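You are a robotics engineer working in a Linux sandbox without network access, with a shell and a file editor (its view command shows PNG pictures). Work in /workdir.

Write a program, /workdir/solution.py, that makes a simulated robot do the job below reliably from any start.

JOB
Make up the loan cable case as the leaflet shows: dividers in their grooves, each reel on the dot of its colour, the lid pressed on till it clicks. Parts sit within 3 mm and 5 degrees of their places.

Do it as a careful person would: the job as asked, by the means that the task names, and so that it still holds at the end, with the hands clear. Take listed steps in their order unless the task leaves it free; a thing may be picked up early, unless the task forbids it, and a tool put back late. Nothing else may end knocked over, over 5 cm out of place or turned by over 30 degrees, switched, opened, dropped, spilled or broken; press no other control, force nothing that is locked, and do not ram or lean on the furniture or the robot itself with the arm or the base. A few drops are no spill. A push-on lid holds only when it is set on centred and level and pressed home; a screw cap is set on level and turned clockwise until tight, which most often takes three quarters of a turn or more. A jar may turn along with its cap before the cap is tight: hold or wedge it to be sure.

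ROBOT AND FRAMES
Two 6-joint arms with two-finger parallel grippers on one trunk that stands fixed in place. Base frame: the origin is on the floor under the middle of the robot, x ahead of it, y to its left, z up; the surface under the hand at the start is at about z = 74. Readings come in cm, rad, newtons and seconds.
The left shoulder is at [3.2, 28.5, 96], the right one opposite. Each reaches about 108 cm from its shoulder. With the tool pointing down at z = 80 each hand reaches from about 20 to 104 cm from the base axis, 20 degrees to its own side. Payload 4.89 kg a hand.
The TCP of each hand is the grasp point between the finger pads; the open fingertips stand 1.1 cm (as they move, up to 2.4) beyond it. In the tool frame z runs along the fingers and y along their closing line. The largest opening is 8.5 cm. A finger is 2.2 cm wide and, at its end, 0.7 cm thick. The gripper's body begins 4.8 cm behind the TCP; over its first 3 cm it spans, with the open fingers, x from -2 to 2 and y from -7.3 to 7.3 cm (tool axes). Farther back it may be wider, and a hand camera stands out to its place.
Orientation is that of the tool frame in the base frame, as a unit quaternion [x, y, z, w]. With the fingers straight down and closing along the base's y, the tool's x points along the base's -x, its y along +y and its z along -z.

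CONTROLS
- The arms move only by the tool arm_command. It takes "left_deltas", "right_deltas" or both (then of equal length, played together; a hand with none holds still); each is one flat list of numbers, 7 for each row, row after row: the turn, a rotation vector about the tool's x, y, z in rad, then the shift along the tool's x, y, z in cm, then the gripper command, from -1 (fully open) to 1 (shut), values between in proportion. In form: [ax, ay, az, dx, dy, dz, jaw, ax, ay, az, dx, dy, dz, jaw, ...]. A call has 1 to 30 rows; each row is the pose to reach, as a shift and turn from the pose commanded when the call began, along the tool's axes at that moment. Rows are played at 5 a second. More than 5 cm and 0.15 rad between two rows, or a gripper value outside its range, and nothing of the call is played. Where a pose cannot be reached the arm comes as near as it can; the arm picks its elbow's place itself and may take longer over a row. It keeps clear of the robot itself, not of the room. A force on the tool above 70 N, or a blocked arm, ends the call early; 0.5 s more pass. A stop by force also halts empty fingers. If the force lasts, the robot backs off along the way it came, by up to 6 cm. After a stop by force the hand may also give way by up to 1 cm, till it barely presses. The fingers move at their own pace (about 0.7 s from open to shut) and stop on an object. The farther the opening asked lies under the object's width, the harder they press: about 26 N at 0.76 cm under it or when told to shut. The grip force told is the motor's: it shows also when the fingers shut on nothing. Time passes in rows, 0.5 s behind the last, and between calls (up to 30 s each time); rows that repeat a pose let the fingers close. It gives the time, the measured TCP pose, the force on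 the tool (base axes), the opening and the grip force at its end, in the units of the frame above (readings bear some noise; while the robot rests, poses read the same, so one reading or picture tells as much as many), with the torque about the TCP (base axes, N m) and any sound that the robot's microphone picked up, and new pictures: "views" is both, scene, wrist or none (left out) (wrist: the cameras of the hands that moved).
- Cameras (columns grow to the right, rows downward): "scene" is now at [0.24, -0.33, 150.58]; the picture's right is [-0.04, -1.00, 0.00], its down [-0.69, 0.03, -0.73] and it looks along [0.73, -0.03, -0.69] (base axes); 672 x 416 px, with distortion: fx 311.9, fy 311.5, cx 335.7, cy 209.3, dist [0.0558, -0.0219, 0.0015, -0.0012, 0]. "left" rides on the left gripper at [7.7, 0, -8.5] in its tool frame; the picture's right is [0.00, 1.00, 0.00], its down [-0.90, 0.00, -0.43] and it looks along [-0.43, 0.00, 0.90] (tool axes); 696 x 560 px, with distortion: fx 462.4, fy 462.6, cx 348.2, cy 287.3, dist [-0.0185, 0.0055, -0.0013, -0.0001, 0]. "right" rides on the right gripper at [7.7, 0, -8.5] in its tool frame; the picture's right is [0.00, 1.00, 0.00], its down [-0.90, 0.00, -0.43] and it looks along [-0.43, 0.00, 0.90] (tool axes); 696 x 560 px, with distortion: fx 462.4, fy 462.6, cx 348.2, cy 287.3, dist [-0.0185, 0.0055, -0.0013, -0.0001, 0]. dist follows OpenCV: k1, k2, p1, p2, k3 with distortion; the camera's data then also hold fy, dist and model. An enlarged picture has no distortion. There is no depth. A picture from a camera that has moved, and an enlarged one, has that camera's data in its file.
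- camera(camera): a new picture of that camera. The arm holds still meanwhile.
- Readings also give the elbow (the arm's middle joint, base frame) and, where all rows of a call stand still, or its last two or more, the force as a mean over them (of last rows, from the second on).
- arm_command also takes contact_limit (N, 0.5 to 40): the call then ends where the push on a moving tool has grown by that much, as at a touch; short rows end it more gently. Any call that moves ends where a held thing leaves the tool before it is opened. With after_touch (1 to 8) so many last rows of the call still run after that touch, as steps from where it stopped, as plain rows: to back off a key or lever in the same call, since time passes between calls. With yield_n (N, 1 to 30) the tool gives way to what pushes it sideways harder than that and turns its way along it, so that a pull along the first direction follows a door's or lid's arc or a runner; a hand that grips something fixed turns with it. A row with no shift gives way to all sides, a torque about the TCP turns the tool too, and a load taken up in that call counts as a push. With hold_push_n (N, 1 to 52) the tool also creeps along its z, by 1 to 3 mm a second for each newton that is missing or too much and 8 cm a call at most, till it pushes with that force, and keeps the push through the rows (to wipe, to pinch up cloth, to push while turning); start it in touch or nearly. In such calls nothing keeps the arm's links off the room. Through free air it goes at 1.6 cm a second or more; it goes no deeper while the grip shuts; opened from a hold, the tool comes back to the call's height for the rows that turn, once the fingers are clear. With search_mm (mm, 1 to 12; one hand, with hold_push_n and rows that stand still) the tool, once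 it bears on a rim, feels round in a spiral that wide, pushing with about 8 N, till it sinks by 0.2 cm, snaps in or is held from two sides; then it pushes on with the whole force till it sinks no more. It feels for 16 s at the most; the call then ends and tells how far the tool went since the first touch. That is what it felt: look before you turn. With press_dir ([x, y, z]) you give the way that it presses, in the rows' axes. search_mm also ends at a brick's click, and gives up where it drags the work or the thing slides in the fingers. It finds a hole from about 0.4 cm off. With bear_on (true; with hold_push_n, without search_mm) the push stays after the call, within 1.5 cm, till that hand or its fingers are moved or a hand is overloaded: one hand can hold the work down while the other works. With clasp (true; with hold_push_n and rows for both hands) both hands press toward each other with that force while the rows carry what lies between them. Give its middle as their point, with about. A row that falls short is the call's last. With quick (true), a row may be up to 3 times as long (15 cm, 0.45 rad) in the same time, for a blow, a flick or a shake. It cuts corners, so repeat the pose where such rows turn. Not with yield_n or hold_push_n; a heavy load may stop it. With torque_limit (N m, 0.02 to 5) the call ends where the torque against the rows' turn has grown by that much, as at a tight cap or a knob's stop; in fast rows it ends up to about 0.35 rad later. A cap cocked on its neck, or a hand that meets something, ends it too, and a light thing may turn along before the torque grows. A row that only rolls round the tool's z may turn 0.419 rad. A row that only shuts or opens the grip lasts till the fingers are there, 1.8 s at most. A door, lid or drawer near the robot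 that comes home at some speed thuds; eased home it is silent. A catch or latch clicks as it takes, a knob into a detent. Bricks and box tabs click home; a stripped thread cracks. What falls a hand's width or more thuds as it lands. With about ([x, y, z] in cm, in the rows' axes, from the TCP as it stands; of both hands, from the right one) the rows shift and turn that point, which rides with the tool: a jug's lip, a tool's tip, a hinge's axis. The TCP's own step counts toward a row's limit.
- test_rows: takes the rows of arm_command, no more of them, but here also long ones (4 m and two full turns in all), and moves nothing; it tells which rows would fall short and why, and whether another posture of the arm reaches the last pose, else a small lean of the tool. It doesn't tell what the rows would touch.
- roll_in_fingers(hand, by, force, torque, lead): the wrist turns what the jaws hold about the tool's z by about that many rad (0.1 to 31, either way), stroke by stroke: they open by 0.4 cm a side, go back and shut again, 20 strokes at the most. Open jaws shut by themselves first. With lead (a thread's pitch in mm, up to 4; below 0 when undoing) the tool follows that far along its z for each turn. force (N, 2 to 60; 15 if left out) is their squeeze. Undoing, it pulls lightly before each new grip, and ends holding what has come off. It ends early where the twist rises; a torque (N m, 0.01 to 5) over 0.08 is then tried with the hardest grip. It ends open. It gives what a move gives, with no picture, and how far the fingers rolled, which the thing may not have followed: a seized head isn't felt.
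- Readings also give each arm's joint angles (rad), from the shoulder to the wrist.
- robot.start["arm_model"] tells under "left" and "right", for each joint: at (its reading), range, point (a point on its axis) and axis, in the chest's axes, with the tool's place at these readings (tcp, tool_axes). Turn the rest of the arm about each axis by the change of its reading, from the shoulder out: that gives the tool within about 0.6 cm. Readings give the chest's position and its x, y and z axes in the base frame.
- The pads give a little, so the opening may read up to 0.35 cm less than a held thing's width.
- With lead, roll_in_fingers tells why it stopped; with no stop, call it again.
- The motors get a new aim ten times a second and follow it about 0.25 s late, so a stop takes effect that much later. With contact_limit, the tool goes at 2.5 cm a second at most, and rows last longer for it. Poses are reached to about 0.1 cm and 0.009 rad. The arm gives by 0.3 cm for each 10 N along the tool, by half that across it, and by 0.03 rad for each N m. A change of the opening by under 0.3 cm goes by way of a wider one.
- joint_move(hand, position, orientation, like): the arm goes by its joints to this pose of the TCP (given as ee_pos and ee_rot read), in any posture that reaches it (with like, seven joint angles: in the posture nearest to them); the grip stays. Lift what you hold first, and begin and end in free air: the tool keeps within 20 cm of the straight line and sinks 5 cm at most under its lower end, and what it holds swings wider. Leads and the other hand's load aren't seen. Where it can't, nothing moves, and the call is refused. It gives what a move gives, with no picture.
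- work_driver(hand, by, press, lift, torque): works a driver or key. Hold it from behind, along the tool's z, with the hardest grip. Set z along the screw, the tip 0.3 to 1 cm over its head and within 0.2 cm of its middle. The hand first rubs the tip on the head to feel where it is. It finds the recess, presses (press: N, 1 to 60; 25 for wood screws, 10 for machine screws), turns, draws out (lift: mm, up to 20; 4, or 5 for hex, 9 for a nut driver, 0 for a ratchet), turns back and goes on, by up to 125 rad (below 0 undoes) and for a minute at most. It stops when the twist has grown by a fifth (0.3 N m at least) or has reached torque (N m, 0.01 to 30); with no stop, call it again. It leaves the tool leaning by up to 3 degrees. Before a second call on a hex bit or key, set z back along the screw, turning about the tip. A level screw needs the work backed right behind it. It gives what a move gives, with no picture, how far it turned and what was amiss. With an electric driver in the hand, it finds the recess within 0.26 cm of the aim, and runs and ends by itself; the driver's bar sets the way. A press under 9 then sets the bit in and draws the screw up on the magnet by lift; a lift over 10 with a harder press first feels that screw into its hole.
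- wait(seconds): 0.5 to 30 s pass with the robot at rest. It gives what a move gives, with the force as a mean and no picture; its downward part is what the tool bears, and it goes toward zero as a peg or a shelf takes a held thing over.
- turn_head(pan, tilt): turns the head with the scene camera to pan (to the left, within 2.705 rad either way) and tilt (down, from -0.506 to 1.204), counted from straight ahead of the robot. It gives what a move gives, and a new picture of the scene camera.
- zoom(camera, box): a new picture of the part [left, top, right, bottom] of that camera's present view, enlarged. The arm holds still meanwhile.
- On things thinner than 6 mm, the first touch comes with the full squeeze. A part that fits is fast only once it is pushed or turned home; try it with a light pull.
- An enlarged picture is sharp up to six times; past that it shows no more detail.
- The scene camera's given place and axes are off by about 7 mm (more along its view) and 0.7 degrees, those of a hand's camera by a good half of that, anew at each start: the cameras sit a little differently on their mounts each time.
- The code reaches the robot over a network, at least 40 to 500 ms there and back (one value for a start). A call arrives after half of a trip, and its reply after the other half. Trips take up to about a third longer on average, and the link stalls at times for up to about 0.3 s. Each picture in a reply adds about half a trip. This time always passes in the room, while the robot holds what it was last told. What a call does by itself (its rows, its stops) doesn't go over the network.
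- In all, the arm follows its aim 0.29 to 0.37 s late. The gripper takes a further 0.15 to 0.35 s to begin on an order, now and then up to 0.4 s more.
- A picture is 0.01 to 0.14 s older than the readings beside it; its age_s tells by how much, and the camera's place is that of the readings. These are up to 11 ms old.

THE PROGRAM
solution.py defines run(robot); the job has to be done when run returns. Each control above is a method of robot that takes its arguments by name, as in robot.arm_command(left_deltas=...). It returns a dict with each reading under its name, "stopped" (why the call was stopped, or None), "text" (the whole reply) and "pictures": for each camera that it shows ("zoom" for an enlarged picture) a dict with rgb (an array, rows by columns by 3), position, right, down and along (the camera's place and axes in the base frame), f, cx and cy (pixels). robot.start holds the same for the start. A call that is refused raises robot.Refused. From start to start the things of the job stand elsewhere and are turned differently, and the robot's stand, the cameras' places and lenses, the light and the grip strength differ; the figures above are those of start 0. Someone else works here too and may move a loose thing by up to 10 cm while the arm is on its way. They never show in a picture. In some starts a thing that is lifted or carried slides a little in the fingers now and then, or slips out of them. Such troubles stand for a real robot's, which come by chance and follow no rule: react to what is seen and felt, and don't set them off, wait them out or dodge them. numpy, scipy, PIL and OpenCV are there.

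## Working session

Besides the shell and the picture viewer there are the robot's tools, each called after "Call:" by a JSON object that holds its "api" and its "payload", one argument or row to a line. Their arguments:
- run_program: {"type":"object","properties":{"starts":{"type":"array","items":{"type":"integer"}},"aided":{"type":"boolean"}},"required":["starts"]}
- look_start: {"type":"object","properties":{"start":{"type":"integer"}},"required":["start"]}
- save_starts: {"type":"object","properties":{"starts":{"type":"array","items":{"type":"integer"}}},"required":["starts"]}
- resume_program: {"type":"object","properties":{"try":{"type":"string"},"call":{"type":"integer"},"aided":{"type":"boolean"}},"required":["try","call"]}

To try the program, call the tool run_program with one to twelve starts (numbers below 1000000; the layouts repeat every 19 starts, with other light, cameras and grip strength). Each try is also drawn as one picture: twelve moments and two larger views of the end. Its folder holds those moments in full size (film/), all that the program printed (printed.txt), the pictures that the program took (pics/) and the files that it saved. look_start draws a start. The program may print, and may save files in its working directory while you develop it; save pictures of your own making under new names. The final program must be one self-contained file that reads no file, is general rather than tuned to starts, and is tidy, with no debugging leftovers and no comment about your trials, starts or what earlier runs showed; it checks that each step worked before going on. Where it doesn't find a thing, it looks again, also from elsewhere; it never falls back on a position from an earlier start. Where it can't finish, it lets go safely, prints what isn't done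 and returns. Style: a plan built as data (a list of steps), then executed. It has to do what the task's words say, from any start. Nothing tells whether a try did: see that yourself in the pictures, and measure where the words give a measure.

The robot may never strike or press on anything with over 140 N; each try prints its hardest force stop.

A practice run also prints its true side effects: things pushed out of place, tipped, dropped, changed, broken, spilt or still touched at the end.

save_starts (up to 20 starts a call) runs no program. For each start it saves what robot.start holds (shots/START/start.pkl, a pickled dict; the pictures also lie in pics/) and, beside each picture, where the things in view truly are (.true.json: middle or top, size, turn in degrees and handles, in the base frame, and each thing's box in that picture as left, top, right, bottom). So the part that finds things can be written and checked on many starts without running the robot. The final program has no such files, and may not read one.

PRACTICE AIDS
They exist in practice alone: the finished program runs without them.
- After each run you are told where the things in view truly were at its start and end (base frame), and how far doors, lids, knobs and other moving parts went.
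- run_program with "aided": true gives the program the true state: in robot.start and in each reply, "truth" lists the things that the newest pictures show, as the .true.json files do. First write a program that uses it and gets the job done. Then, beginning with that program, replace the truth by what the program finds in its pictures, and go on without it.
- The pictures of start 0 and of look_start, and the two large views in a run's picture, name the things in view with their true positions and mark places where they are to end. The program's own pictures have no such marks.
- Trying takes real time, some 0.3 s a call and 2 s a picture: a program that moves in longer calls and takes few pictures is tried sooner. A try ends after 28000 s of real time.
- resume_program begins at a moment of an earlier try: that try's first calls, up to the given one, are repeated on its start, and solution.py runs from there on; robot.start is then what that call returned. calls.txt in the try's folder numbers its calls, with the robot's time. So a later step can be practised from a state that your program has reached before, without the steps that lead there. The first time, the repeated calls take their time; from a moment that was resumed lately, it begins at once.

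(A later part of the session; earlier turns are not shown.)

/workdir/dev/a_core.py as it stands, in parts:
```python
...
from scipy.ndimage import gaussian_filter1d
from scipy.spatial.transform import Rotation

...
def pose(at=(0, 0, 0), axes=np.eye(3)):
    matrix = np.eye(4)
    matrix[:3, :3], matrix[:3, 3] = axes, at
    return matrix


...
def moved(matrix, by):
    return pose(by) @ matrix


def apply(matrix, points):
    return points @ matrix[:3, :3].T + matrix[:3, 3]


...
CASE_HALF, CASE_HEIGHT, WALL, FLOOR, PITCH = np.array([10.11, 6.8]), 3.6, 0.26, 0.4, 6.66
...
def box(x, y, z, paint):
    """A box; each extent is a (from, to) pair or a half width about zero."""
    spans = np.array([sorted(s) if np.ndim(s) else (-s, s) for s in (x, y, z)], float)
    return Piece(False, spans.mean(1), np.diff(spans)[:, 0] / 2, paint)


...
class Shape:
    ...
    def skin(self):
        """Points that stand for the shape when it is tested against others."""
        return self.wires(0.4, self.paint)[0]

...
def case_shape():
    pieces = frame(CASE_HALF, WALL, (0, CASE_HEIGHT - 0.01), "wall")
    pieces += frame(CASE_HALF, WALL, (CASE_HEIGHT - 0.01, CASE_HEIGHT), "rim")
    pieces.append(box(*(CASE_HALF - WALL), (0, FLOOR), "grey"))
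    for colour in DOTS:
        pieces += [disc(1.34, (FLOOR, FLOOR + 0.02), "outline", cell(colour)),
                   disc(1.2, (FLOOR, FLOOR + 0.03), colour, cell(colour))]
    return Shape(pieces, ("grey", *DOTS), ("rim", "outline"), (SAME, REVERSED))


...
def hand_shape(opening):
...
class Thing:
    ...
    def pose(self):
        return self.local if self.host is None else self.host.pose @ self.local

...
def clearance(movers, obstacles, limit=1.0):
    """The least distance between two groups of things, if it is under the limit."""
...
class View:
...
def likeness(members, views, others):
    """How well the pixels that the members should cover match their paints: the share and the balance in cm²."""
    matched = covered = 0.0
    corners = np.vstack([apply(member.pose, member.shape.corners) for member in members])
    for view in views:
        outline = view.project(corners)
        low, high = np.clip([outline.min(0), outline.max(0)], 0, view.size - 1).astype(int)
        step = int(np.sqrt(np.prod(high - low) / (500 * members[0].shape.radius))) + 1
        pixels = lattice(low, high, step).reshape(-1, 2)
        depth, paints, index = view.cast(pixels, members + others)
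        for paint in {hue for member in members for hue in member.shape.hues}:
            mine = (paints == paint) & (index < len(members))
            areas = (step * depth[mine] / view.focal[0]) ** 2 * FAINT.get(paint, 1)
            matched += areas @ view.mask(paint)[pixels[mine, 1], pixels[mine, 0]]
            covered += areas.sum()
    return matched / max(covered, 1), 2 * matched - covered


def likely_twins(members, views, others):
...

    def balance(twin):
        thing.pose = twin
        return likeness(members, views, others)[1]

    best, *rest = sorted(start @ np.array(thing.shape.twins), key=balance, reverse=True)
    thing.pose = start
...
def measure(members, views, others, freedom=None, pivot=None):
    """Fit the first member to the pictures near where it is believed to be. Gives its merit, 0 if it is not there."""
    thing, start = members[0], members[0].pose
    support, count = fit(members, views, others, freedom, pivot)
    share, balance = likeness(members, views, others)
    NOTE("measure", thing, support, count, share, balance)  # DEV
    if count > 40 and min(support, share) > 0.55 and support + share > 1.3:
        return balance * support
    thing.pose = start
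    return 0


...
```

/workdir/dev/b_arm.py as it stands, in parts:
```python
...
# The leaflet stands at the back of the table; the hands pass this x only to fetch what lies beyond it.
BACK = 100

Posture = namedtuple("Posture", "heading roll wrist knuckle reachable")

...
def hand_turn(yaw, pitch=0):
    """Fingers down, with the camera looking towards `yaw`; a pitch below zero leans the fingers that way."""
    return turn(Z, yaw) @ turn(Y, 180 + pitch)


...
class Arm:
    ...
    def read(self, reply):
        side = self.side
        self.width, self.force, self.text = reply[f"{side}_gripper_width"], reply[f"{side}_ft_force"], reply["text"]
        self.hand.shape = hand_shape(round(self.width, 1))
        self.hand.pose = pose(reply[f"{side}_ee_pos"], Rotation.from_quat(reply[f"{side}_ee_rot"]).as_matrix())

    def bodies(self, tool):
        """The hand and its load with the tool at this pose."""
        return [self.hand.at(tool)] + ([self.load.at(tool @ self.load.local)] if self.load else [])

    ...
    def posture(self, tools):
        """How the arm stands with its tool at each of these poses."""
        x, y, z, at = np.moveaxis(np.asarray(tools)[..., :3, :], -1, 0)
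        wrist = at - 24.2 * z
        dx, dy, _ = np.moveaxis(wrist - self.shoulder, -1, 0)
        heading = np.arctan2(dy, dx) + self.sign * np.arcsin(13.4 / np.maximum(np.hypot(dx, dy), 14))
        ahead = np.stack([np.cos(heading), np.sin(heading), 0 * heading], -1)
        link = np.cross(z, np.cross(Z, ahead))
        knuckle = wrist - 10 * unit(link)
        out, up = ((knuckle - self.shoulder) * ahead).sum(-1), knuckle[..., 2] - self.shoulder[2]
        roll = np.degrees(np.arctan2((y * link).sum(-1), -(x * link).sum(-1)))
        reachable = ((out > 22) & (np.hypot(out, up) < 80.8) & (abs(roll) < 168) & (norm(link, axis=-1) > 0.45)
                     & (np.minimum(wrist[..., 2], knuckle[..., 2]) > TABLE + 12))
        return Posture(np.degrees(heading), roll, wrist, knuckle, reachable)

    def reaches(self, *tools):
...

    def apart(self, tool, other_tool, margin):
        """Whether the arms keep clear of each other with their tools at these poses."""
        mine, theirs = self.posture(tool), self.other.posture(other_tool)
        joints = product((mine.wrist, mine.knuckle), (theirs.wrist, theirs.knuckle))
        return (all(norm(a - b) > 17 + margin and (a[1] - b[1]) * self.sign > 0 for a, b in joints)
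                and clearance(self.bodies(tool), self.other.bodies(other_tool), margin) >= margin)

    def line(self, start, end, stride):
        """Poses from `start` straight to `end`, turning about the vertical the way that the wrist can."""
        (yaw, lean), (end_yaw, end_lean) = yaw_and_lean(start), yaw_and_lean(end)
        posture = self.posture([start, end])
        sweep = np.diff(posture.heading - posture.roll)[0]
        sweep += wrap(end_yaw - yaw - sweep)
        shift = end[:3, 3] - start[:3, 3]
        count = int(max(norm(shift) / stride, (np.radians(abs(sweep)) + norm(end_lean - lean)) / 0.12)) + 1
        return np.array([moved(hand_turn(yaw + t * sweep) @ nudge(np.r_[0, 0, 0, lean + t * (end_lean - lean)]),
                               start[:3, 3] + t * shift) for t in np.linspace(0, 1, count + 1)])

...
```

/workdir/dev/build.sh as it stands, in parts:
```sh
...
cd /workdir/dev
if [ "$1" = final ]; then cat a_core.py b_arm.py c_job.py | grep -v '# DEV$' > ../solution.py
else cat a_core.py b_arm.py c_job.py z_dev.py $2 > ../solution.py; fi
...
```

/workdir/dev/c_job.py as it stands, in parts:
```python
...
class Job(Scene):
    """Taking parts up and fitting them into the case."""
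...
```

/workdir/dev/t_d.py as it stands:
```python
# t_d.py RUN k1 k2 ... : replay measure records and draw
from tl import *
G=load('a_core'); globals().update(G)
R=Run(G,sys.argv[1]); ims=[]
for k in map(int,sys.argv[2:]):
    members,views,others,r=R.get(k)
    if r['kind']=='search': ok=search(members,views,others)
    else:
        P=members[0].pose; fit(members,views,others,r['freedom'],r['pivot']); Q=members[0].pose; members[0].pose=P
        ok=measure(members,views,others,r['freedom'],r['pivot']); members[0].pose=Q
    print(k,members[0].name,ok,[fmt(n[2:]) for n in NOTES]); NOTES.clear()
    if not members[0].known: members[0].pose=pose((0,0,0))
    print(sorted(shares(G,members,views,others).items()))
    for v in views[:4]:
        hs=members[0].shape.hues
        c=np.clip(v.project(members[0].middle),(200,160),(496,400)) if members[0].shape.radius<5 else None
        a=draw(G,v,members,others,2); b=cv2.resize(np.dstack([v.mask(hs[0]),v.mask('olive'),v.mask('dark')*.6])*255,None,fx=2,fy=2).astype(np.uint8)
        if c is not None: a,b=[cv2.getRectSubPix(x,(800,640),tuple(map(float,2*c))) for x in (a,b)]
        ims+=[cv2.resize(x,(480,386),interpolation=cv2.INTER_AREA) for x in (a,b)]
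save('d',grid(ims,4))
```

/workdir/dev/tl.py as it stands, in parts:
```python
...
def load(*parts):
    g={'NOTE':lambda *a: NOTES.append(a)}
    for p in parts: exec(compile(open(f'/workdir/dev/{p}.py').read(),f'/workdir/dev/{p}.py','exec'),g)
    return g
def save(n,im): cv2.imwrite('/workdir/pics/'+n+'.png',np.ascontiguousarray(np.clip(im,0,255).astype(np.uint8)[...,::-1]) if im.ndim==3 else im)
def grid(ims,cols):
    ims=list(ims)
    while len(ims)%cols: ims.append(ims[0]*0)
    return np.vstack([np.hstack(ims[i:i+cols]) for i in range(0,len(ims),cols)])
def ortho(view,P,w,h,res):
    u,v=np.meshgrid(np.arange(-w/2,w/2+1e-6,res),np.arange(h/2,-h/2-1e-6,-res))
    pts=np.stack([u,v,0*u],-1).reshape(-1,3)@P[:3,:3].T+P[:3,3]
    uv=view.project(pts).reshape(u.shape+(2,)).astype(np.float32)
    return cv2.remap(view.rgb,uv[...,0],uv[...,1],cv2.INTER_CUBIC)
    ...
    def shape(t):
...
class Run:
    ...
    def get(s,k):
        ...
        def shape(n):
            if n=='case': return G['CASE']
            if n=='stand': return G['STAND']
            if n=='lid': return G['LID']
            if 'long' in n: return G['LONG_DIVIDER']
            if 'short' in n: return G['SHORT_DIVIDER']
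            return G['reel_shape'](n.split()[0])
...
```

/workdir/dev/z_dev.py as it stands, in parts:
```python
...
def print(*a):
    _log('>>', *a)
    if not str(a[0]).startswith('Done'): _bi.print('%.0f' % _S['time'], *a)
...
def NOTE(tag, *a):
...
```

```bash
cd /workdir/runs; grep "out of reach" 009_start*/out.txt | cut -c1-500; awk '$1>425 && $1<600' 009_start9/out.txt | cut -c1-200 | grep -v "LOCATE\|settle\|play.* [89]  " | head -120
```

```text
009_start9/out.txt: 138.5     play#73 l 9 {'contact_limit': 5} [77.13 -0.47 78.09] yaw -89 [ 0. -1.] e [ 0.04 -0.03  0.91] 0.2 w 0.27 F [0.0, 0.6, -0.6]  ['left hand out of reach, approached as far as the arm can: row 8 (row 8: the arm would meet the other arm; short by 0.6 cm and 0.0 rad)']
 425.9     play#262 l 10 {'contact_limit': 5} [79.06  2.65 77.89] yaw 0 [ 0. -0.] e [-0.16  0.08  0.74] 0.6 w 0.25 F [0.1, 0.6, 0.8] stopped in row 10 (left hand): the force on the tool changed by as 
 427.2   measure#111 case sup 0.86 n 947 share 0.91 bal 98.4 [76.86 -0.78 75.8 ] err [-0.04 -0.08 -0.  ] yaw 0.0 tilt 0.0/0
 427.2   measure#112 second short divider sup 0.85 n 136 share 0.85 bal 13.3 [76.98  2.55 75.87] err [ 0.08 -0.05  0.07] yaw 0.7 tilt 0.3/1
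 427.2   STAGE second short divider 0 [-0.12  0.01  0.17] [ 0.23 -0.16  0.65]
 427.2 >> The second short divider caught on its way in; lifting it again.
 429.2     play#266 l 3  [78.99  2.67 82.25] yaw 0 [ 0. -1.] e [-0.23  0.1   0.02] 0.6 w 0.25 F [0.3, 0.3, 0.2]  
 430.5   measure#113 case sup 0.77 n 1050 share 0.90 bal 105.5 [76.83 -0.76 75.8 ] err [ 0.03 -0.06 -0.  ] yaw 0.8 tilt 0.0/0
 430.5   measure#114 second short divider sup 0.95 n 182 share 0.93 bal 20.8 [76.83  2.57 80.2 ] err [ 0.03 -0.03  0.1 ] yaw 0.7 tilt 0.2/1
 437.8     play#272 l 4 {'contact_limit': 5} [78.95  2.63 80.3 ] yaw 1 [ 0. -1.] e [-0.17  0.03  0.01] 0.3 w 0.25 F [-0.5, 0.4, 0.4]  
 439.1   measure#115 case sup 0.74 n 971 share 0.89 bal 99.0 [76.83 -0.75 75.8 ] err [ 0.03 -0.05 -0.  ] yaw 0.9 tilt 0.0/0
 439.1   measure#116 second short divider sup 0.91 n 168 share 0.91 bal 17.4 [76.79  2.54 78.25] err [ 0.09 -0.06  0.05] yaw 1.1 tilt 0.3/1
 439.1   STAGE second short divider 2.6 [-0.01  0.04 -0.05] [-0.26 -0.16  0.21]
 442.5     play#276 l 9 {'contact_limit': 5} [78.86  2.64 77.83] yaw 0 [ 0. -0.] e [-0.26  0.04  0.69] 0.7 w 0.25 F [0.2, -0.3, 1.6] stopped in row 9 (left hand): the force on the tool changed by as m
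 443.7   measure#117 case sup 0.87 n 962 share 0.91 bal 99.1 [76.68 -0.74 75.8 ] err [-0.02 -0.04 -0.  ] yaw -0.6 tilt 0.0/0
 443.7   measure#118 second short divider sup 0.84 n 136 share 0.86 bal 13.4 [76.82  2.56 75.82] err [ 0.22 -0.04  0.02] yaw 1.0 tilt 0.5/1
 443.7   STAGE second short divider 0 [-0.17  0.02  0.12] [-0.18 -0.44  0.61]
 443.7 >> The second short divider caught on its way in; lifting it again.
 445.9     play#280 l 3  [78.91  2.64 82.23] yaw 1 [ 0. -1.] e [-0.21  0.04  0.01] 0.4 w 0.25 F [0.3, -0.5, -1.0]  
 447.1   measure#119 case sup 0.78 n 1052 share 0.89 bal 104.4 [76.75 -0.76 75.8 ] err [-0.05 -0.06 -0.  ] yaw 1.0 tilt 0.0/0
 447.1   measure#120 second short divider sup 0.94 n 179 share 0.93 bal 20.0 [76.79  2.55 80.18] err [ 0.09 -0.05  0.08] yaw 1.1 tilt 0.2/1
 456.8     play#287 l 3 {'contact_limit': 5} [78.84  2.62 80.33] yaw 1 [ 1. -0.] e [-0.2   0.06 -0.06] 0.4 w 0.25 F [0.5, -0.4, 0.1]  
 458.1   measure#121 case sup 0.77 n 1020 share 0.90 bal 101.0 [76.72 -0.74 75.8 ] err [ 0.02 -0.04 -0.  ] yaw -0.1 tilt 0.0/0
 458.1   measure#122 second short divider sup 0.94 n 173 share 0.91 bal 18.0 [76.67  2.5  78.31] err [ 0.07 -0.1   0.11] yaw 0.1 tilt 0.5/1
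 458.1   STAGE second short divider 2.6 [0.   0.08 0.01] [ 0.35 -0.29  0.21]
 461.4     play#291 l 10 {'contact_limit': 5} [78.81  2.61 77.84] yaw 1 [ 1. -0.] e [-0.23  0.05  0.65] 0.5 w 0.25 F [-0.2, 0.1, 0.6] stopped in row 10 (left hand): the force on the tool changed by as
 462.6   measure#123 case sup 0.83 n 922 share 0.89 bal 94.3 [76.67 -0.85 75.8 ] err [-0.03 -0.05 -0.  ] yaw -0.7 tilt 0.0/0
 462.6   measure#124 second short divider sup 0.89 n 139 share 0.86 bal 13.5 [76.87  2.48 75.82] err [ 0.17 -0.02  0.02] yaw 0.1 tilt 0.6/1
 462.6   STAGE second short divider 0 [-0.22  0.    0.12] [ 0.31 -0.49  0.88]
 462.6 >> The second short divider caught on its way in; lifting it again.
 464.8     play#295 l 3  [78.86  2.58 82.25] yaw 1 [ 1. -0.] e [-0.18  0.02  0.01] 0.4 w 0.25 F [1.2, -0.2, -0.2]  
 466.0   measure#125 case sup 0.79 n 1067 share 0.89 bal 102.0 [76.71 -0.85 75.8 ] err [ 0.01 -0.05 -0.  ] yaw -0.0 tilt 0.0/0
 466.0   measure#126 second short divider sup 0.91 n 175 share 0.93 bal 20.4 [76.69  2.48 80.2 ] err [ 0.09 -0.02  0.1 ] yaw 0.1 tilt 0.4/1
 475.9     play#302 l 4 {'contact_limit': 5} [78.76  2.68 80.37] yaw 0 [ 0. -1.] e [-0.25  0.11  0.09] 0.4 w 0.25 F [0.4, -0.6, -0.2]  
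 477.2   measure#127 case sup 0.75 n 988 share 0.89 bal 96.4 [76.67 -0.86 75.8 ] err [ 0.07 -0.06 -0.  ] yaw 0.2 tilt 0.0/0
 477.2   measure#128 second short divider sup 0.94 n 176 share 0.91 bal 17.6 [76.59  2.58 78.37] err [ 0.09 -0.12  0.07] yaw 0.9 tilt 0.2/1
 477.2   STAGE second short divider 2.6 [ 0.   -0.11  0.07] [-0.17 -0.17 -0.34]
 480.6     play#306 l 10 {'contact_limit': 5} [78.79  2.57 77.86] yaw 0 [ 0. -0.] e [-0.22  0.    0.84] 0.6 w 0.25 F [0.1, 0.2, 2.4] stopped in row 10 (left hand): the force on the tool changed by as 
 481.9   measure#129 case sup 0.82 n 910 share 0.91 bal 98.8 [76.6 -0.8 75.8] err [ 0.  -0.1 -0. ] yaw 0.0 tilt 0.0/0
 481.9   measure#130 second short divider sup 0.76 n 136 share 0.84 bal 12.7 [76.65  2.5  75.83] err [ 0.05 -0.1   0.13] yaw 0.9 tilt 0.4/1
 481.9   STAGE second short divider 0 [-0.05  0.04  0.13] [-0.19 -0.4   0.93]
 484.4     play#310 l 3  [78.78  2.58 77.87] yaw 0 [ 0. -1.] e [-0.23  0.01  0.01] 0.5 w 1.61 F [0.1, 0.1, 0.1]  
 485.8     play#311 l 3  [78.76  2.64 81.8 ] yaw 0 [ 0. -1.] e [-0.2   0.09 -0.06] 0.6 w 1.61 F [-0.6, 0.4, 0.0]  
 490.4     play#312 r 19  [ 57.79 -37.81  97.86] yaw -0 [0. 0.] e [-0.21  0.19 -0.14] 0.3 w 8.51 F [-0.9, 0.3, 0.3]  
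 495.2     play#313 l 14  [76.3   3.29 91.  ] yaw -74 [-0.  0.] e [-0.17  0.14 -0.02] 0.5 w 8.5 F [0.4, -0.1, -0.4]  
 500.7     play#316 l 16  [75.76  2.46 90.95] yaw 16 [0. 0.] e [-0.24  0.15 -0.07] 0.4 w 8.5 F [-0.7, -0.7, -0.3]  
 502.0   measure#131 case sup 0.88 n 1587 share 0.82 bal 100.2 [76.66 -0.76 75.8 ] err [ 0.06 -0.06 -0.  ] yaw 1.0 tilt 0.0/0
 502.0   measure#132 second short divider sup 0.76 n 145 share 0.64 bal 5.8 [76.5   2.55 75.78] err [-0.1  -0.05  0.08] yaw 0.8 tilt 0.2/0
 502.0 >> Done: put the second short divider into its grooves.
 506.6     play#319 l 17  [ 75.48   5.15 101.52] yaw -86 [0. 0.] e [-0.17  0.16 -0.01] 0.6 w 8.5 F [-0.3, -0.4, -0.9]  
 511.1     play#322 l 11  [ 69.52   3.93 100.95] yaw -31 [ 0. -5.] e [-0.15  0.13 -0.04] 0.3 w 8.5 F [-1.1, 0.4, 0.4]  
 515.6     play#325 l 11  [ 71.18  -1.84 101.5 ] yaw 24 [0. 1.] e [-0.25  0.2  -0.03] 0.4 w 8.5 F [0.6, 0.1, -0.4]  
 516.9   measure#133 white reel sup 0.95 n 571 share 0.81 bal 40.8 [ 69.55 -18.67  75.37] err [ 0.15 -0.17 -0.03] yaw 1.6 tilt 2.1/0
 516.9   measure#134 white reel sup 0.77 n 425 share 0.74 bal 32.2 [ 69.55 -18.65  75.4 ] err [ 0.15 -0.15 -0.  ] yaw 174.9 tilt 2.4/0
 516.9   measure#135 white reel sup 0.95 n 571 share 0.81 bal 40.8 [ 69.55 -18.67  75.37] err [ 0.15 -0.17 -0.03] yaw 1.7 tilt 2.1/0
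 516.9   measure#136 white reel sup 0.76 n 423 share 0.73 bal 31.6 [ 69.55 -18.65  75.37] err [ 0.15 -0.15 -0.03] yaw 172.9 tilt 2.7/0
 516.9   measure#137 white reel sup 0.80 n 465 share 0.80 bal 38.6 [ 69.56 -18.7   75.26] err [ 0.16 -0.2  -0.14] yaw 1.5 tilt 3.3/0
 516.9   measure#138 white reel sup 0.65 n 339 share 0.73 bal 30.6 [ 69.58 -18.72  75.11] err [ 0.18 -0.22 -0.29] yaw 173.6 tilt 7.4/0
 516.9   measure#139 white reel sup 0.86 n 500 share 0.81 bal 40.3 [ 69.49 -18.7   75.51] err [ 0.09 -0.2   0.11] yaw -1.5 tilt 4.8/0
 516.9   measure#140 white reel sup 0.69 n 347 share 0.73 bal 29.7 [ 69.43 -18.62  75.67] err [ 0.03 -0.12  0.27] yaw -177.6 tilt 13.0/0
 516.9   SEARCH#141 white reel True [106, 107, 108]
 522.3     play#328 l 13  [57.72 38.06 97.67] yaw -0 [0. 0.] e [-0.28  0.06 -0.33] 0.4 w 8.5 F [-0.7, 0.5, -0.3]  
 525.5     play#329 r 12  [ 69.76 -18.16  86.99] yaw 65 [0. 1.] e [-0.02  0.02 -0.09] 0.6 w 8.51 F [-0.4, 0.1, 0.3]  
 531.0     play#332 r 16  [ 70.09 -18.91  87.06] yaw -25 [-0.  0.] e [ 0.05 -0.02 -0.02] 0.4 w 8.51 F [-1.0, -0.3, -0.5]  
 532.3   measure#142 white reel sup 0.96 n 406 share 0.91 bal 33.0 [ 69.36 -18.54  75.55] err [-0.04 -0.04  0.15] yaw -1.3 tilt 2.9/0
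 532.3   measure#143 white reel sup 0.75 n 315 share 0.79 bal 22.6 [ 69.37 -18.51  75.52] err [-0.03 -0.01  0.12] yaw 177.7 tilt 3.1/0
 532.3   pick white reel right (np.float64(9.703991520612343), array([-0.01, -0.05,  0.  ])) [-0.    0.    4.23] (1.6, 3.2, 0.0, False)
 537.0   measure#144 white reel sup 0.98 n 186 share 0.89 bal 15.0 [ 69.39 -18.53  75.54] err [-0.01 -0.03  0.14] yaw -1.2 tilt 2.6/0
 538.5     play#338 r 2  [ 69.24 -18.48  80.75] yaw 9 [-0. -3.] e [ 0.08  0.13 -0.06] 0.7 w 3.2 F [0.5, 0.9, 0.5]  
 540.9     play#339 r 8 {'contact_limit': 3} [ 69.32 -18.51  78.19] yaw 9 [-0. -3.] e [ 0.05  0.06 -0.13] 0.7 w 3.2 F [-0.7, -0.8, 0.1]  
 542.7     play#340 r 3  [ 69.3  -18.51  78.21] yaw 9 [-0. -3.] e [ 0.03  0.06 -0.11] 0.7 w 1.58 F [0.5, 0.7, 0.6]  
 544.3     play#341 r 4  [ 69.25 -18.51  82.89] yaw 9 [-0. -3.] e [-0.02  0.06 -0.03] 0.7 w 1.58 F [0.6, -0.2, -1.5]  
 545.6   measure#145 white reel sup 0.96 n 121 share 0.82 bal 8.8 [ 69.4  -18.43  80.15] err [-0.    0.07  0.05] yaw -1.9 tilt 2.9/0
 549.3     play#344 r 13  [ 74.66 -13.    82.86] yaw -70 [-1. -1.] e [-0.03 -0.05 -0.14] 0.5 w 1.58 F [-0.6, -1.1, -1.1]  
 552.7     play#345 r 13  [80.24 -7.4  82.94] yaw -149 [-0.  0.] e [ 0.12 -0.07 -0.14] 0.4 w 1.58 F [-0.2, 0.4, -0.4]  
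 556.5     play#346 l 15  [73.49  3.51 96.87] yaw -59 [  0. -27.] e [-0.25  0.14  0.07] 0.4 w 8.5 F [0.0, 0.1, 0.4]  
 557.8   measure#146 case sup 0.76 n 888 share 0.77 bal 70.4 [76.58 -0.72 75.8 ] err [-0.02 -0.02 -0.  ] yaw 0.5 tilt 0.0/0
 557.8   measure#147 white reel sup 0.92 n 231 share 0.61 bal 6.1 [80.26 -7.41 80.23] err [-0.04 -0.01  0.03] yaw -3.9 tilt 1.1/3
 569.5     play#353 r 13 {'contact_limit': 5} [80.03 -7.34 78.68] yaw -148 [ 1. -0.] e [ 0.07 -0.08  0.67] 0.9 w 1.58 F [0.4, -0.8, -0.4] stopped in row 13 (right hand): the force on the tool changed 
 570.8   measure#148 case sup 0.84 n 792 share 0.81 bal 70.0 [76.55 -0.75 75.8 ] err [-0.05 -0.05 -0.  ] yaw 0.9 tilt 0.0/0
 570.8   measure#149 white reel sup 0.93 n 153 share 0.50 bal -0.2 [79.96 -7.34 75.95] err [-0.04 -0.04  0.05] yaw -4.3 tilt 2.9/1
 570.8   measure#150 white reel sup 0.58 n 74 share 0.48 bal -0.7 [80.55 -6.96 76.19] err [0.55 0.34 0.29] yaw -3.1 tilt 1.1/1
 570.8   measure#151 white reel sup 0.55 n 82 share 0.28 bal -7.7 [79.49 -7.67 76.03] err [-0.51 -0.37  0.13] yaw 12.8 tilt 14.2/1
 570.8   measure#152 white reel sup 0.87 n 141 share 0.48 bal -0.8 [80.05 -7.29 75.92] err [0.05 0.01 0.02] yaw -3.1 tilt 6.3/1
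 570.8   measure#153 white reel sup 0.62 n 67 share 0.47 bal -1.2 [80.88 -6.85 75.97] err [0.88 0.45 0.07] yaw -7.1 tilt 3.1/1
 570.8   measure#154 white reel sup 0.69 n 119 share 0.43 bal -2.5 [79.93 -7.25 76.29] err [-0.07  0.05  0.39] yaw -24.2 tilt 8.9/1
 570.8   measure#155 white reel sup 0.93 n 151 share 0.51 bal 0.3 [79.96 -7.34 75.95] err [-0.04 -0.04  0.05] yaw -4.4 tilt 2.9/1
 570.8   measure#156 white reel sup 0.66 n 94 share 0.48 bal -0.8 [80.44 -7.12 76.01] err [0.44 0.18 0.11] yaw -13.6 tilt 4.4/1
 570.8   measure#157 white reel sup 0.48 n 96 share 0.35 bal -6.0 [79.35 -7.88 75.82] err [-0.65 -0.58 -0.08] yaw 7.8 tilt 16.6/1
 570.8   measure#158 white reel sup 0.87 n 142 share 0.48 bal -0.8 [80.05 -7.29 75.92] err [0.05 0.01 0.02] yaw -3.0 tilt 6.3/1
 570.8   measure#159 white reel sup 0.46 n 52 share 0.49 bal -0.5 [80.97 -6.81 76.04] err [0.97 0.49 0.14] yaw -12.0 tilt 16.0/1
 570.8   measure#160 white reel sup 0.61 n 89 share 0.40 bal -3.8 [80.02 -7.26 76.22] err [0.02 0.04 0.32] yaw -6.1 tilt 23.1/1
 570.8   measure#161 white reel sup 0.93 n 155 share 0.51 bal 0.3 [79.95 -7.35 75.95] err [-0.05 -0.05  0.05] yaw -4.5 tilt 3.1/1
 570.8   measure#162 white reel sup 0.65 n 94 share 0.46 bal -1.6 [80.18 -7.29 75.71] err [ 0.18  0.01 -0.19] yaw -13.5 tilt 14.6/1
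 570.8   measure#163 white reel sup 0.52 n 103 share 0.35 bal -5.9 [79.31 -7.83 75.93] err [-0.69 -0.53  0.03] yaw 6.9 tilt 23.8/1
 570.8   measure#164 white reel sup 0.76 n 107 share 0.45 bal -1.7 [80.2  -7.13 75.9 ] err [ 0.2   0.17 -0.  ] yaw -1.0 tilt 19.3/1
 570.8   measure#165 white reel sup 0.51 n 73 share 0.44 bal -2.2 [81.07 -6.76 76.38] err [1.07 0.54 0.48] yaw -10.2 tilt 25.4/1
 570.8   measure#166 white reel sup 0.61 n 93 share 0.38 bal -4.4 [79.94 -7.27 76.34] err [-0.06  0.03  0.44] yaw -10.6 tilt 31.0/1
 570.8   measure#167 white reel sup 0.62 n 100 share 0.44 bal -2.3 [79.55 -7.51 75.7 ] err [-0.45 -0.21 -0.2 ] yaw -5.2 tilt 28.9/1
 570.8   measure#168 white reel sup 0.72 n 109 share 0.40 bal -3.9 [80.12 -7.26 76.39] err [0.12 0.04 0.49] yaw -5.1 tilt 12.3/1
 570.8   measure#169 white reel sup 0.47 n 86 share 0.33 bal -6.6 [79.13 -7.85 76.35] err [-0.87 -0.55  0.45] yaw -8.4 tilt 29.7/1
 570.8 >> Trying again: the white reel cannot be made out in the fingers.
 575.5     play#358 r 6  [80.16 -7.43 83.1 ] yaw -148 [ 1. -0.] e [ 0.15 -0.07  0.04] 0.5 w 1.58 F [0.0, 0.8, 0.6]  
 576.9     play#359 l 3  [73.27  3.33 97.07] yaw -57 [  0. -27.] e [-0.09  0.15  0.08] 0.4 w 8.5 F [-0.2, 0.7, 0.3]  
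 578.2   measure#170 case sup 0.71 n 834 share 0.76 bal 69.5 [76.56 -0.7  75.8 ] err [-0.04 -0.   -0.  ] yaw 0.6 tilt 0.0/0
 578.2   measure#171 white reel sup 0.89 n 228 share 0.59 bal 5.1 [80.09 -7.45 80.31] err [-0.01 -0.05  0.01] yaw -3.6 tilt 1.1/1
 589.9     play#366 r 13 {'contact_limit': 5} [79.98 -7.36 78.68] yaw -148 [1. 1.] e [ 0.08 -0.11  0.75] 0.8 w 1.58 F [0.6, -0.3, -0.5] stopped in row 13 (right hand): the force on the tool changed by
 591.1   measure#172 case sup 0.82 n 784 share 0.81 bal 70.1 [76.52 -0.73 75.8 ] err [-0.08 -0.03 -0.  ] yaw 0.8 tilt 0.0/0
 591.1   measure#173 white reel sup 0.90 n 149 share 0.50 bal 0.1 [79.92 -7.33 75.94] err [-0.08 -0.03  0.04] yaw -3.4 tilt 2.9/1
 591.1   measure#174 white reel sup 0.59 n 78 share 0.47 bal -1.2 [80.5  -6.98 76.01] err [0.5  0.32 0.11] yaw -1.5 tilt 3.8/1
 591.1   measure#175 white reel sup 0.52 n 82 share 0.31 bal -6.8 [79.41 -7.67 76.01] err [-0.59 -0.37  0.11] yaw 12.5 tilt 12.3/1
 591.1   measure#176 white reel sup 0.85 n 139 share 0.51 bal 0.3 [80.01 -7.28 75.91] err [0.01 0.02 0.01] yaw -2.2 tilt 6.6/1
 591.1   measure#177 white reel sup 0.63 n 67 share 0.47 bal -1.1 [80.75 -6.8  75.86] err [ 0.75  0.5  -0.04] yaw -7.7 tilt 4.6/1
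 591.1   measure#178 white reel sup 0.90 n 154 share 0.50 bal -0.1 [79.92 -7.32 75.97] err [-0.08 -0.02  0.07] yaw -3.2 tilt 2.1/1
 591.1   measure#179 white reel sup 0.90 n 149 share 0.50 bal 0.1 [79.92 -7.33 75.93] err [-0.08 -0.03  0.03] yaw -3.6 tilt 3.1/1
 591.1   measure#180 white reel sup 0.64 n 91 share 0.47 bal -1.0 [80.41 -7.1  76.04] err [0.41 0.2  0.14] yaw -11.9 tilt 4.3/1
 591.1   measure#181 white reel sup 0.53 n 112 share 0.35 bal -6.0 [79.32 -7.86 75.81] err [-0.68 -0.56 -0.09] yaw 8.8 tilt 16.7/1
 591.1   measure#182 white reel sup 0.84 n 139 share 0.51 bal 0.3 [80.01 -7.28 75.92] err [0.01 0.02 0.02] yaw -2.1 tilt 6.7/1
 591.1   measure#183 white reel sup 0.43 n 52 share 0.50 bal 0.1 [80.89 -6.81 75.92] err [0.89 0.49 0.02] yaw -9.9 tilt 17.2/1
 591.1   measure#184 white reel sup 0.68 n 108 share 0.45 bal -1.9 [79.92 -7.22 76.24] err [-0.08  0.08  0.34] yaw -21.4 tilt 11.0/1
 591.1   measure#185 white reel sup 0.91 n 152 share 0.50 bal 0.2 [79.92 -7.33 75.92] err [-0.08 -0.03  0.02] yaw -3.7 tilt 3.3/1
```

```bash
cd /workdir/dev; cat > t_r.py <<'EOF'
from tl import *
G=load('a_core'); globals().update(G)
R=Run(G,'009_start5'); ims=[]
def strip(v,P,w,h):
    im=ortho(v,P,w,h,0.0125); im=np.clip(im*110/v.balance,0,255); im=255*(im/255)**.8
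    for k in np.arange(-4,4.1,.5):
        x=int(im.shape[1]/2+k/0.0125); y=int(im.shape[0]/2+k/0.0125)
        cv2.line(im,(x,0),(x,8 if k%1 else 16),(255,0,0)); cv2.line(im,(0,y),(8 if k%1 else 16,y),(255,0,0))
    return im
for k in (55,56,57,58,59,60,61):
    print(k,R.recs[k]['members'][0]['name'],R.recs[k]['views'])
k=[i for i,r in enumerate(R.recs) if r['members'][0]['name']=='case' and 150<r['time']<160][0]
m,views,o,r=R.get(k); C=r['result'][0]
m,v2,o,r=R.get(63); C2=r['result'][0]
for v,c in [(x,C) for x in views]+[(x,C2) for x in v2]:
    for x,y in ((PITCH/2,6.3),(-PITCH/2,6.3),(PITCH/2,-6.3),(-PITCH/2,-6.3),(9.6,0),(-9.6,0)):
        ims.append(strip(v,c@pose((x,y,3.0)),3.9,3.9))
save('d',grid(ims,6))
EOF
python t_r.py
```

```text
55 stand [26, 27]
56 first short divider [26, 27]
57 first short divider [28]
58 first short divider [29]
59 case [30, 31]
60 first short divider [30, 31]
61 case [32, 33]
```

View /workdir/pics/d.png

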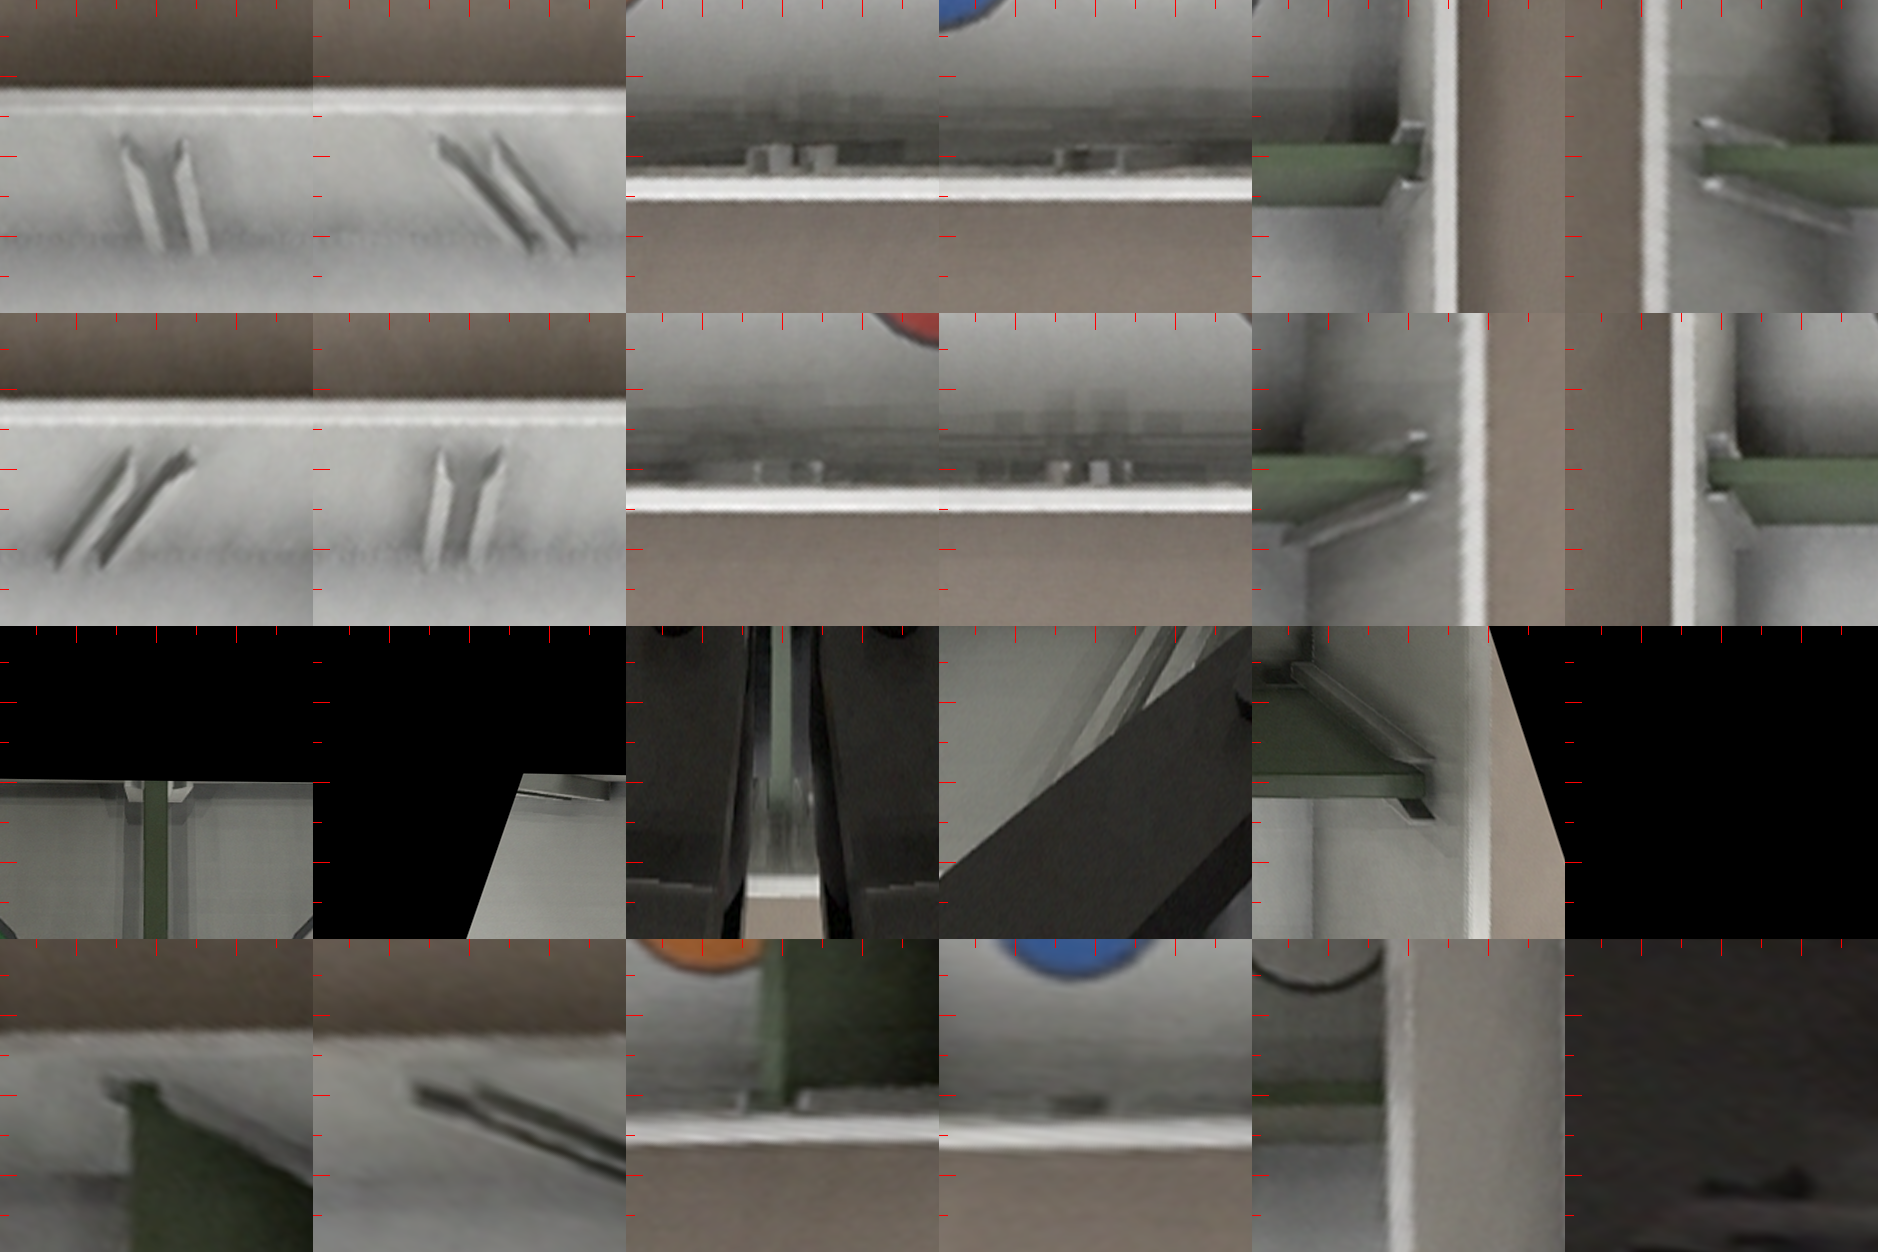

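```bash
cd /workdir/dev; cat > ed.py <<'EOF'
def sub(f,a,b):
    s=open(f).read(); assert s.count(a)==1,(f,s.count(a),a); open(f,'w').write(s.replace(a,b))
def between(f,a,b,new):
    s=open(f).read(); i=s.index(a); j=s.index(b,i+1) if b else len(s); open(f,'w').write(s[:i]+new+s[j:])
A,B,C='a_core.py','b_arm.py','c_job.py'
EOF
python - <<'EOF'
from ed import *
sub(A,'''    pieces.append(box(*(CASE_HALF - WALL), (0, FLOOR), "grey"))
''','''    pieces.append(box(*(CASE_HALF - WALL), (0, FLOOR), "grey"))
    for end, side in product((-1, 1), (-1, 1)):
        rib, depth = side * np.array([0.19, 0.4]), end * (CASE_HALF - WALL - [[0], [0.32]])
        pieces.append(box(depth[:, 0], rib, (FLOOR, 3), "wall"))
        pieces += [box(rib + x, depth[:, 1], (FLOOR, 3), "wall") for x in (-PITCH / 2, PITCH / 2)]
''')
sub(A,'if count > 40 and min(support, share) > 0.55 and support + share > 1.3:\n        return balance * support','if count > 40 and support > 0.55 and support + share > 1.3:\n        return area * share * support ** 2')
sub(A,'''    share, balance = likeness(members, views, others)
    NOTE("measure", thing, support, count, share, balance)''','''    share, area = likeness(members, views, others)
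    NOTE("measure", thing, support, count, share, area)''')
sub(A,'''their paints: the share and the balance in cm²."""''','''their paints: the share, and their area in cm²."""''')
sub(A,'return matched / max(covered, 1), 2 * matched - covered','return matched / max(covered, 1), covered')
sub(A,'''    def balance(twin):
        thing.pose = twin
        return likeness(members, views, others)[1]

    best, *rest = sorted(start @ np.array(thing.shape.twins), key=balance, reverse=True)''','''    def share(twin):
        thing.pose = twin
        return likeness(members, views, others)[0]

    best, *rest = sorted(start @ np.array(thing.shape.twins), key=share, reverse=True)''')
sub(A,'from scipy.spatial.transform','from scipy.spatial.distance import cdist\nfrom scipy.spatial.transform')
sub(B,'Posture = namedtuple("Posture", "heading roll wrist knuckle reachable")','UPPER_ARM, FOREARM, LINK_RADIUS = 42.5, 39.2, 6.5\n\nPosture = namedtuple("Posture", "heading roll joints reachable")')
sub(B,'''        return Posture(np.degrees(heading), roll, wrist, knuckle, reachable)
''','''        span = np.clip(np.hypot(out, up), 10, 81)
        lift = np.arctan2(up, out) + np.arccos((span ** 2 + UPPER_ARM ** 2 - FOREARM ** 2) / (2 * span * UPPER_ARM))
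        elbow, forearm_end = (self.shoulder + a[..., None] * ahead + b[..., None] * Z
                              for a, b in ((UPPER_ARM * np.cos(lift), UPPER_ARM * np.sin(lift)), (out, up)))
        return Posture(np.degrees(heading), roll, (elbow, forearm_end, knuckle, wrist, at - 16 * z), reachable)
''')
between(B,'    def apart(','    def line(','''    def outline(self, tool):
        """Points along the middle of the arm's links, and points on the hand."""
        joints = self.posture(tool).joints
        return np.linspace(joints[:-1], joints[1:], 8).reshape(-1, 3), apply(tool, self.hand.shape.skin[::12])

    def apart(self, tool, other_tool, margin):
        """Whether the arms keep clear of each other with their tools at these poses."""
        (links, hand), (other_links, other_hand) = self.outline(tool), self.other.outline(other_tool)
        return (cdist(links, other_links).min() > 2 * LINK_RADIUS + margin
                and min(cdist(links, other_hand).min(), cdist(hand, other_links).min()) > LINK_RADIUS + margin
                and clearance(self.bodies(tool), self.other.bodies(other_tool), margin) >= margin)

''')
sub(B,'BACK = 100\n\nUPPER','BACK = 100\nUPPER')
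EOF
cat > t_a.py <<'EOF'
from tl import *
G=load('a_core','b_arm','c_job'); globals().update(G)
class Rb: start=pickle.load(open('/workdir/shots/0/start.pkl','rb'))
J=Job(Rb); L,R=J.arms
L.hand.shape=hand_shape(0.3)
for z in (82.5,80.3,78.1):
    tl=moved(hand_turn(-89),(77.1,-.47,z)); tr=moved(hand_turn(0,-26),(60.2,-.53,101))
    (a,b),(c,d)=L.outline(tl),R.outline(tr)
    print(cdist(a,c).min(),cdist(a,d).min(),cdist(b,c).min(),L.apart(tl,tr,3))
print(L.posture(L.aim).joints)
EOF
python t_a.py; grep -n "SEARCH" ../runs/009_start5/out.txt ../runs/009_start9/out.txt | head -20; python t_d.py 009_start5 $(grep "SEARCH.*white" ../runs/009_start5/out.txt | head -1 | sed 's/.*#\([0-9]*\).*/\1/')
```

```text
17.40108596904419 8.275590807386807 18.84043629139016 False
18.596582851737253 7.544260422680896 19.299666849699577 False
19.963666863103818 7.168480062238321 19.991804355006433 False
(array([  8.61,  41.46, 138.42]), array([ 45.84,  33.7 , 128.91]), array([ 43.11,  20.58, 128.91]), array([ 52.9 ,  18.54, 128.91]), array([ 52.9 ,  18.54, 120.71]))
../runs/009_start5/out.txt:23:  75.5   SEARCH#4 stand True [5, 6, 12, 13]
../runs/009_start5/out.txt:25:  75.5   SEARCH#5 white reel False [5, 6, 12, 13]
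../runs/009_start5/out.txt:35:  75.5   SEARCH#14 green reel True [5, 6, 12, 13]
../runs/009_start5/out.txt:43:  75.5   SEARCH#21 yellow reel True [5, 6, 12, 13]
../runs/009_start5/out.txt:51:  75.5   SEARCH#28 red reel True [5, 6, 12, 13]
../runs/009_start5/out.txt:55:  75.5   SEARCH#31 orange reel True [5, 6, 12, 13]
../runs/009_start5/out.txt:65:  75.5   SEARCH#40 blue reel True [5, 6, 12, 13]
../runs/009_start5/out.txt:68:  75.5   SEARCH#42 lid True [5, 6, 12, 13]
../runs/009_start9/out.txt:21:  74.9   SEARCH#2 stand True [5, 6, 12, 13]
../runs/009_start9/out.txt:23:  74.9   SEARCH#3 white reel False [5, 6, 12, 13]
../runs/009_start9/out.txt:33:  74.9   SEARCH#12 green reel True [5, 6, 12, 13]
../runs/009_start9/out.txt:43:  74.9   SEARCH#21 yellow reel True [5, 6, 12, 13]
../runs/009_start9/out.txt:51:  74.9   SEARCH#28 red reel True [5, 6, 12, 13]
../runs/009_start9/out.txt:57:  74.9   SEARCH#33 orange reel True [5, 6, 12, 13]
../runs/009_start9/out.txt:63:  74.9   SEARCH#38 blue reel True [5, 6, 12, 13]
../runs/009_start9/out.txt:66:  74.9   SEARCH#40 lid True [5, 6, 12, 13]
../runs/009_start9/out.txt:413: 516.9   SEARCH#141 white reel True [106, 107, 108]
5 white reel False []
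[]
```

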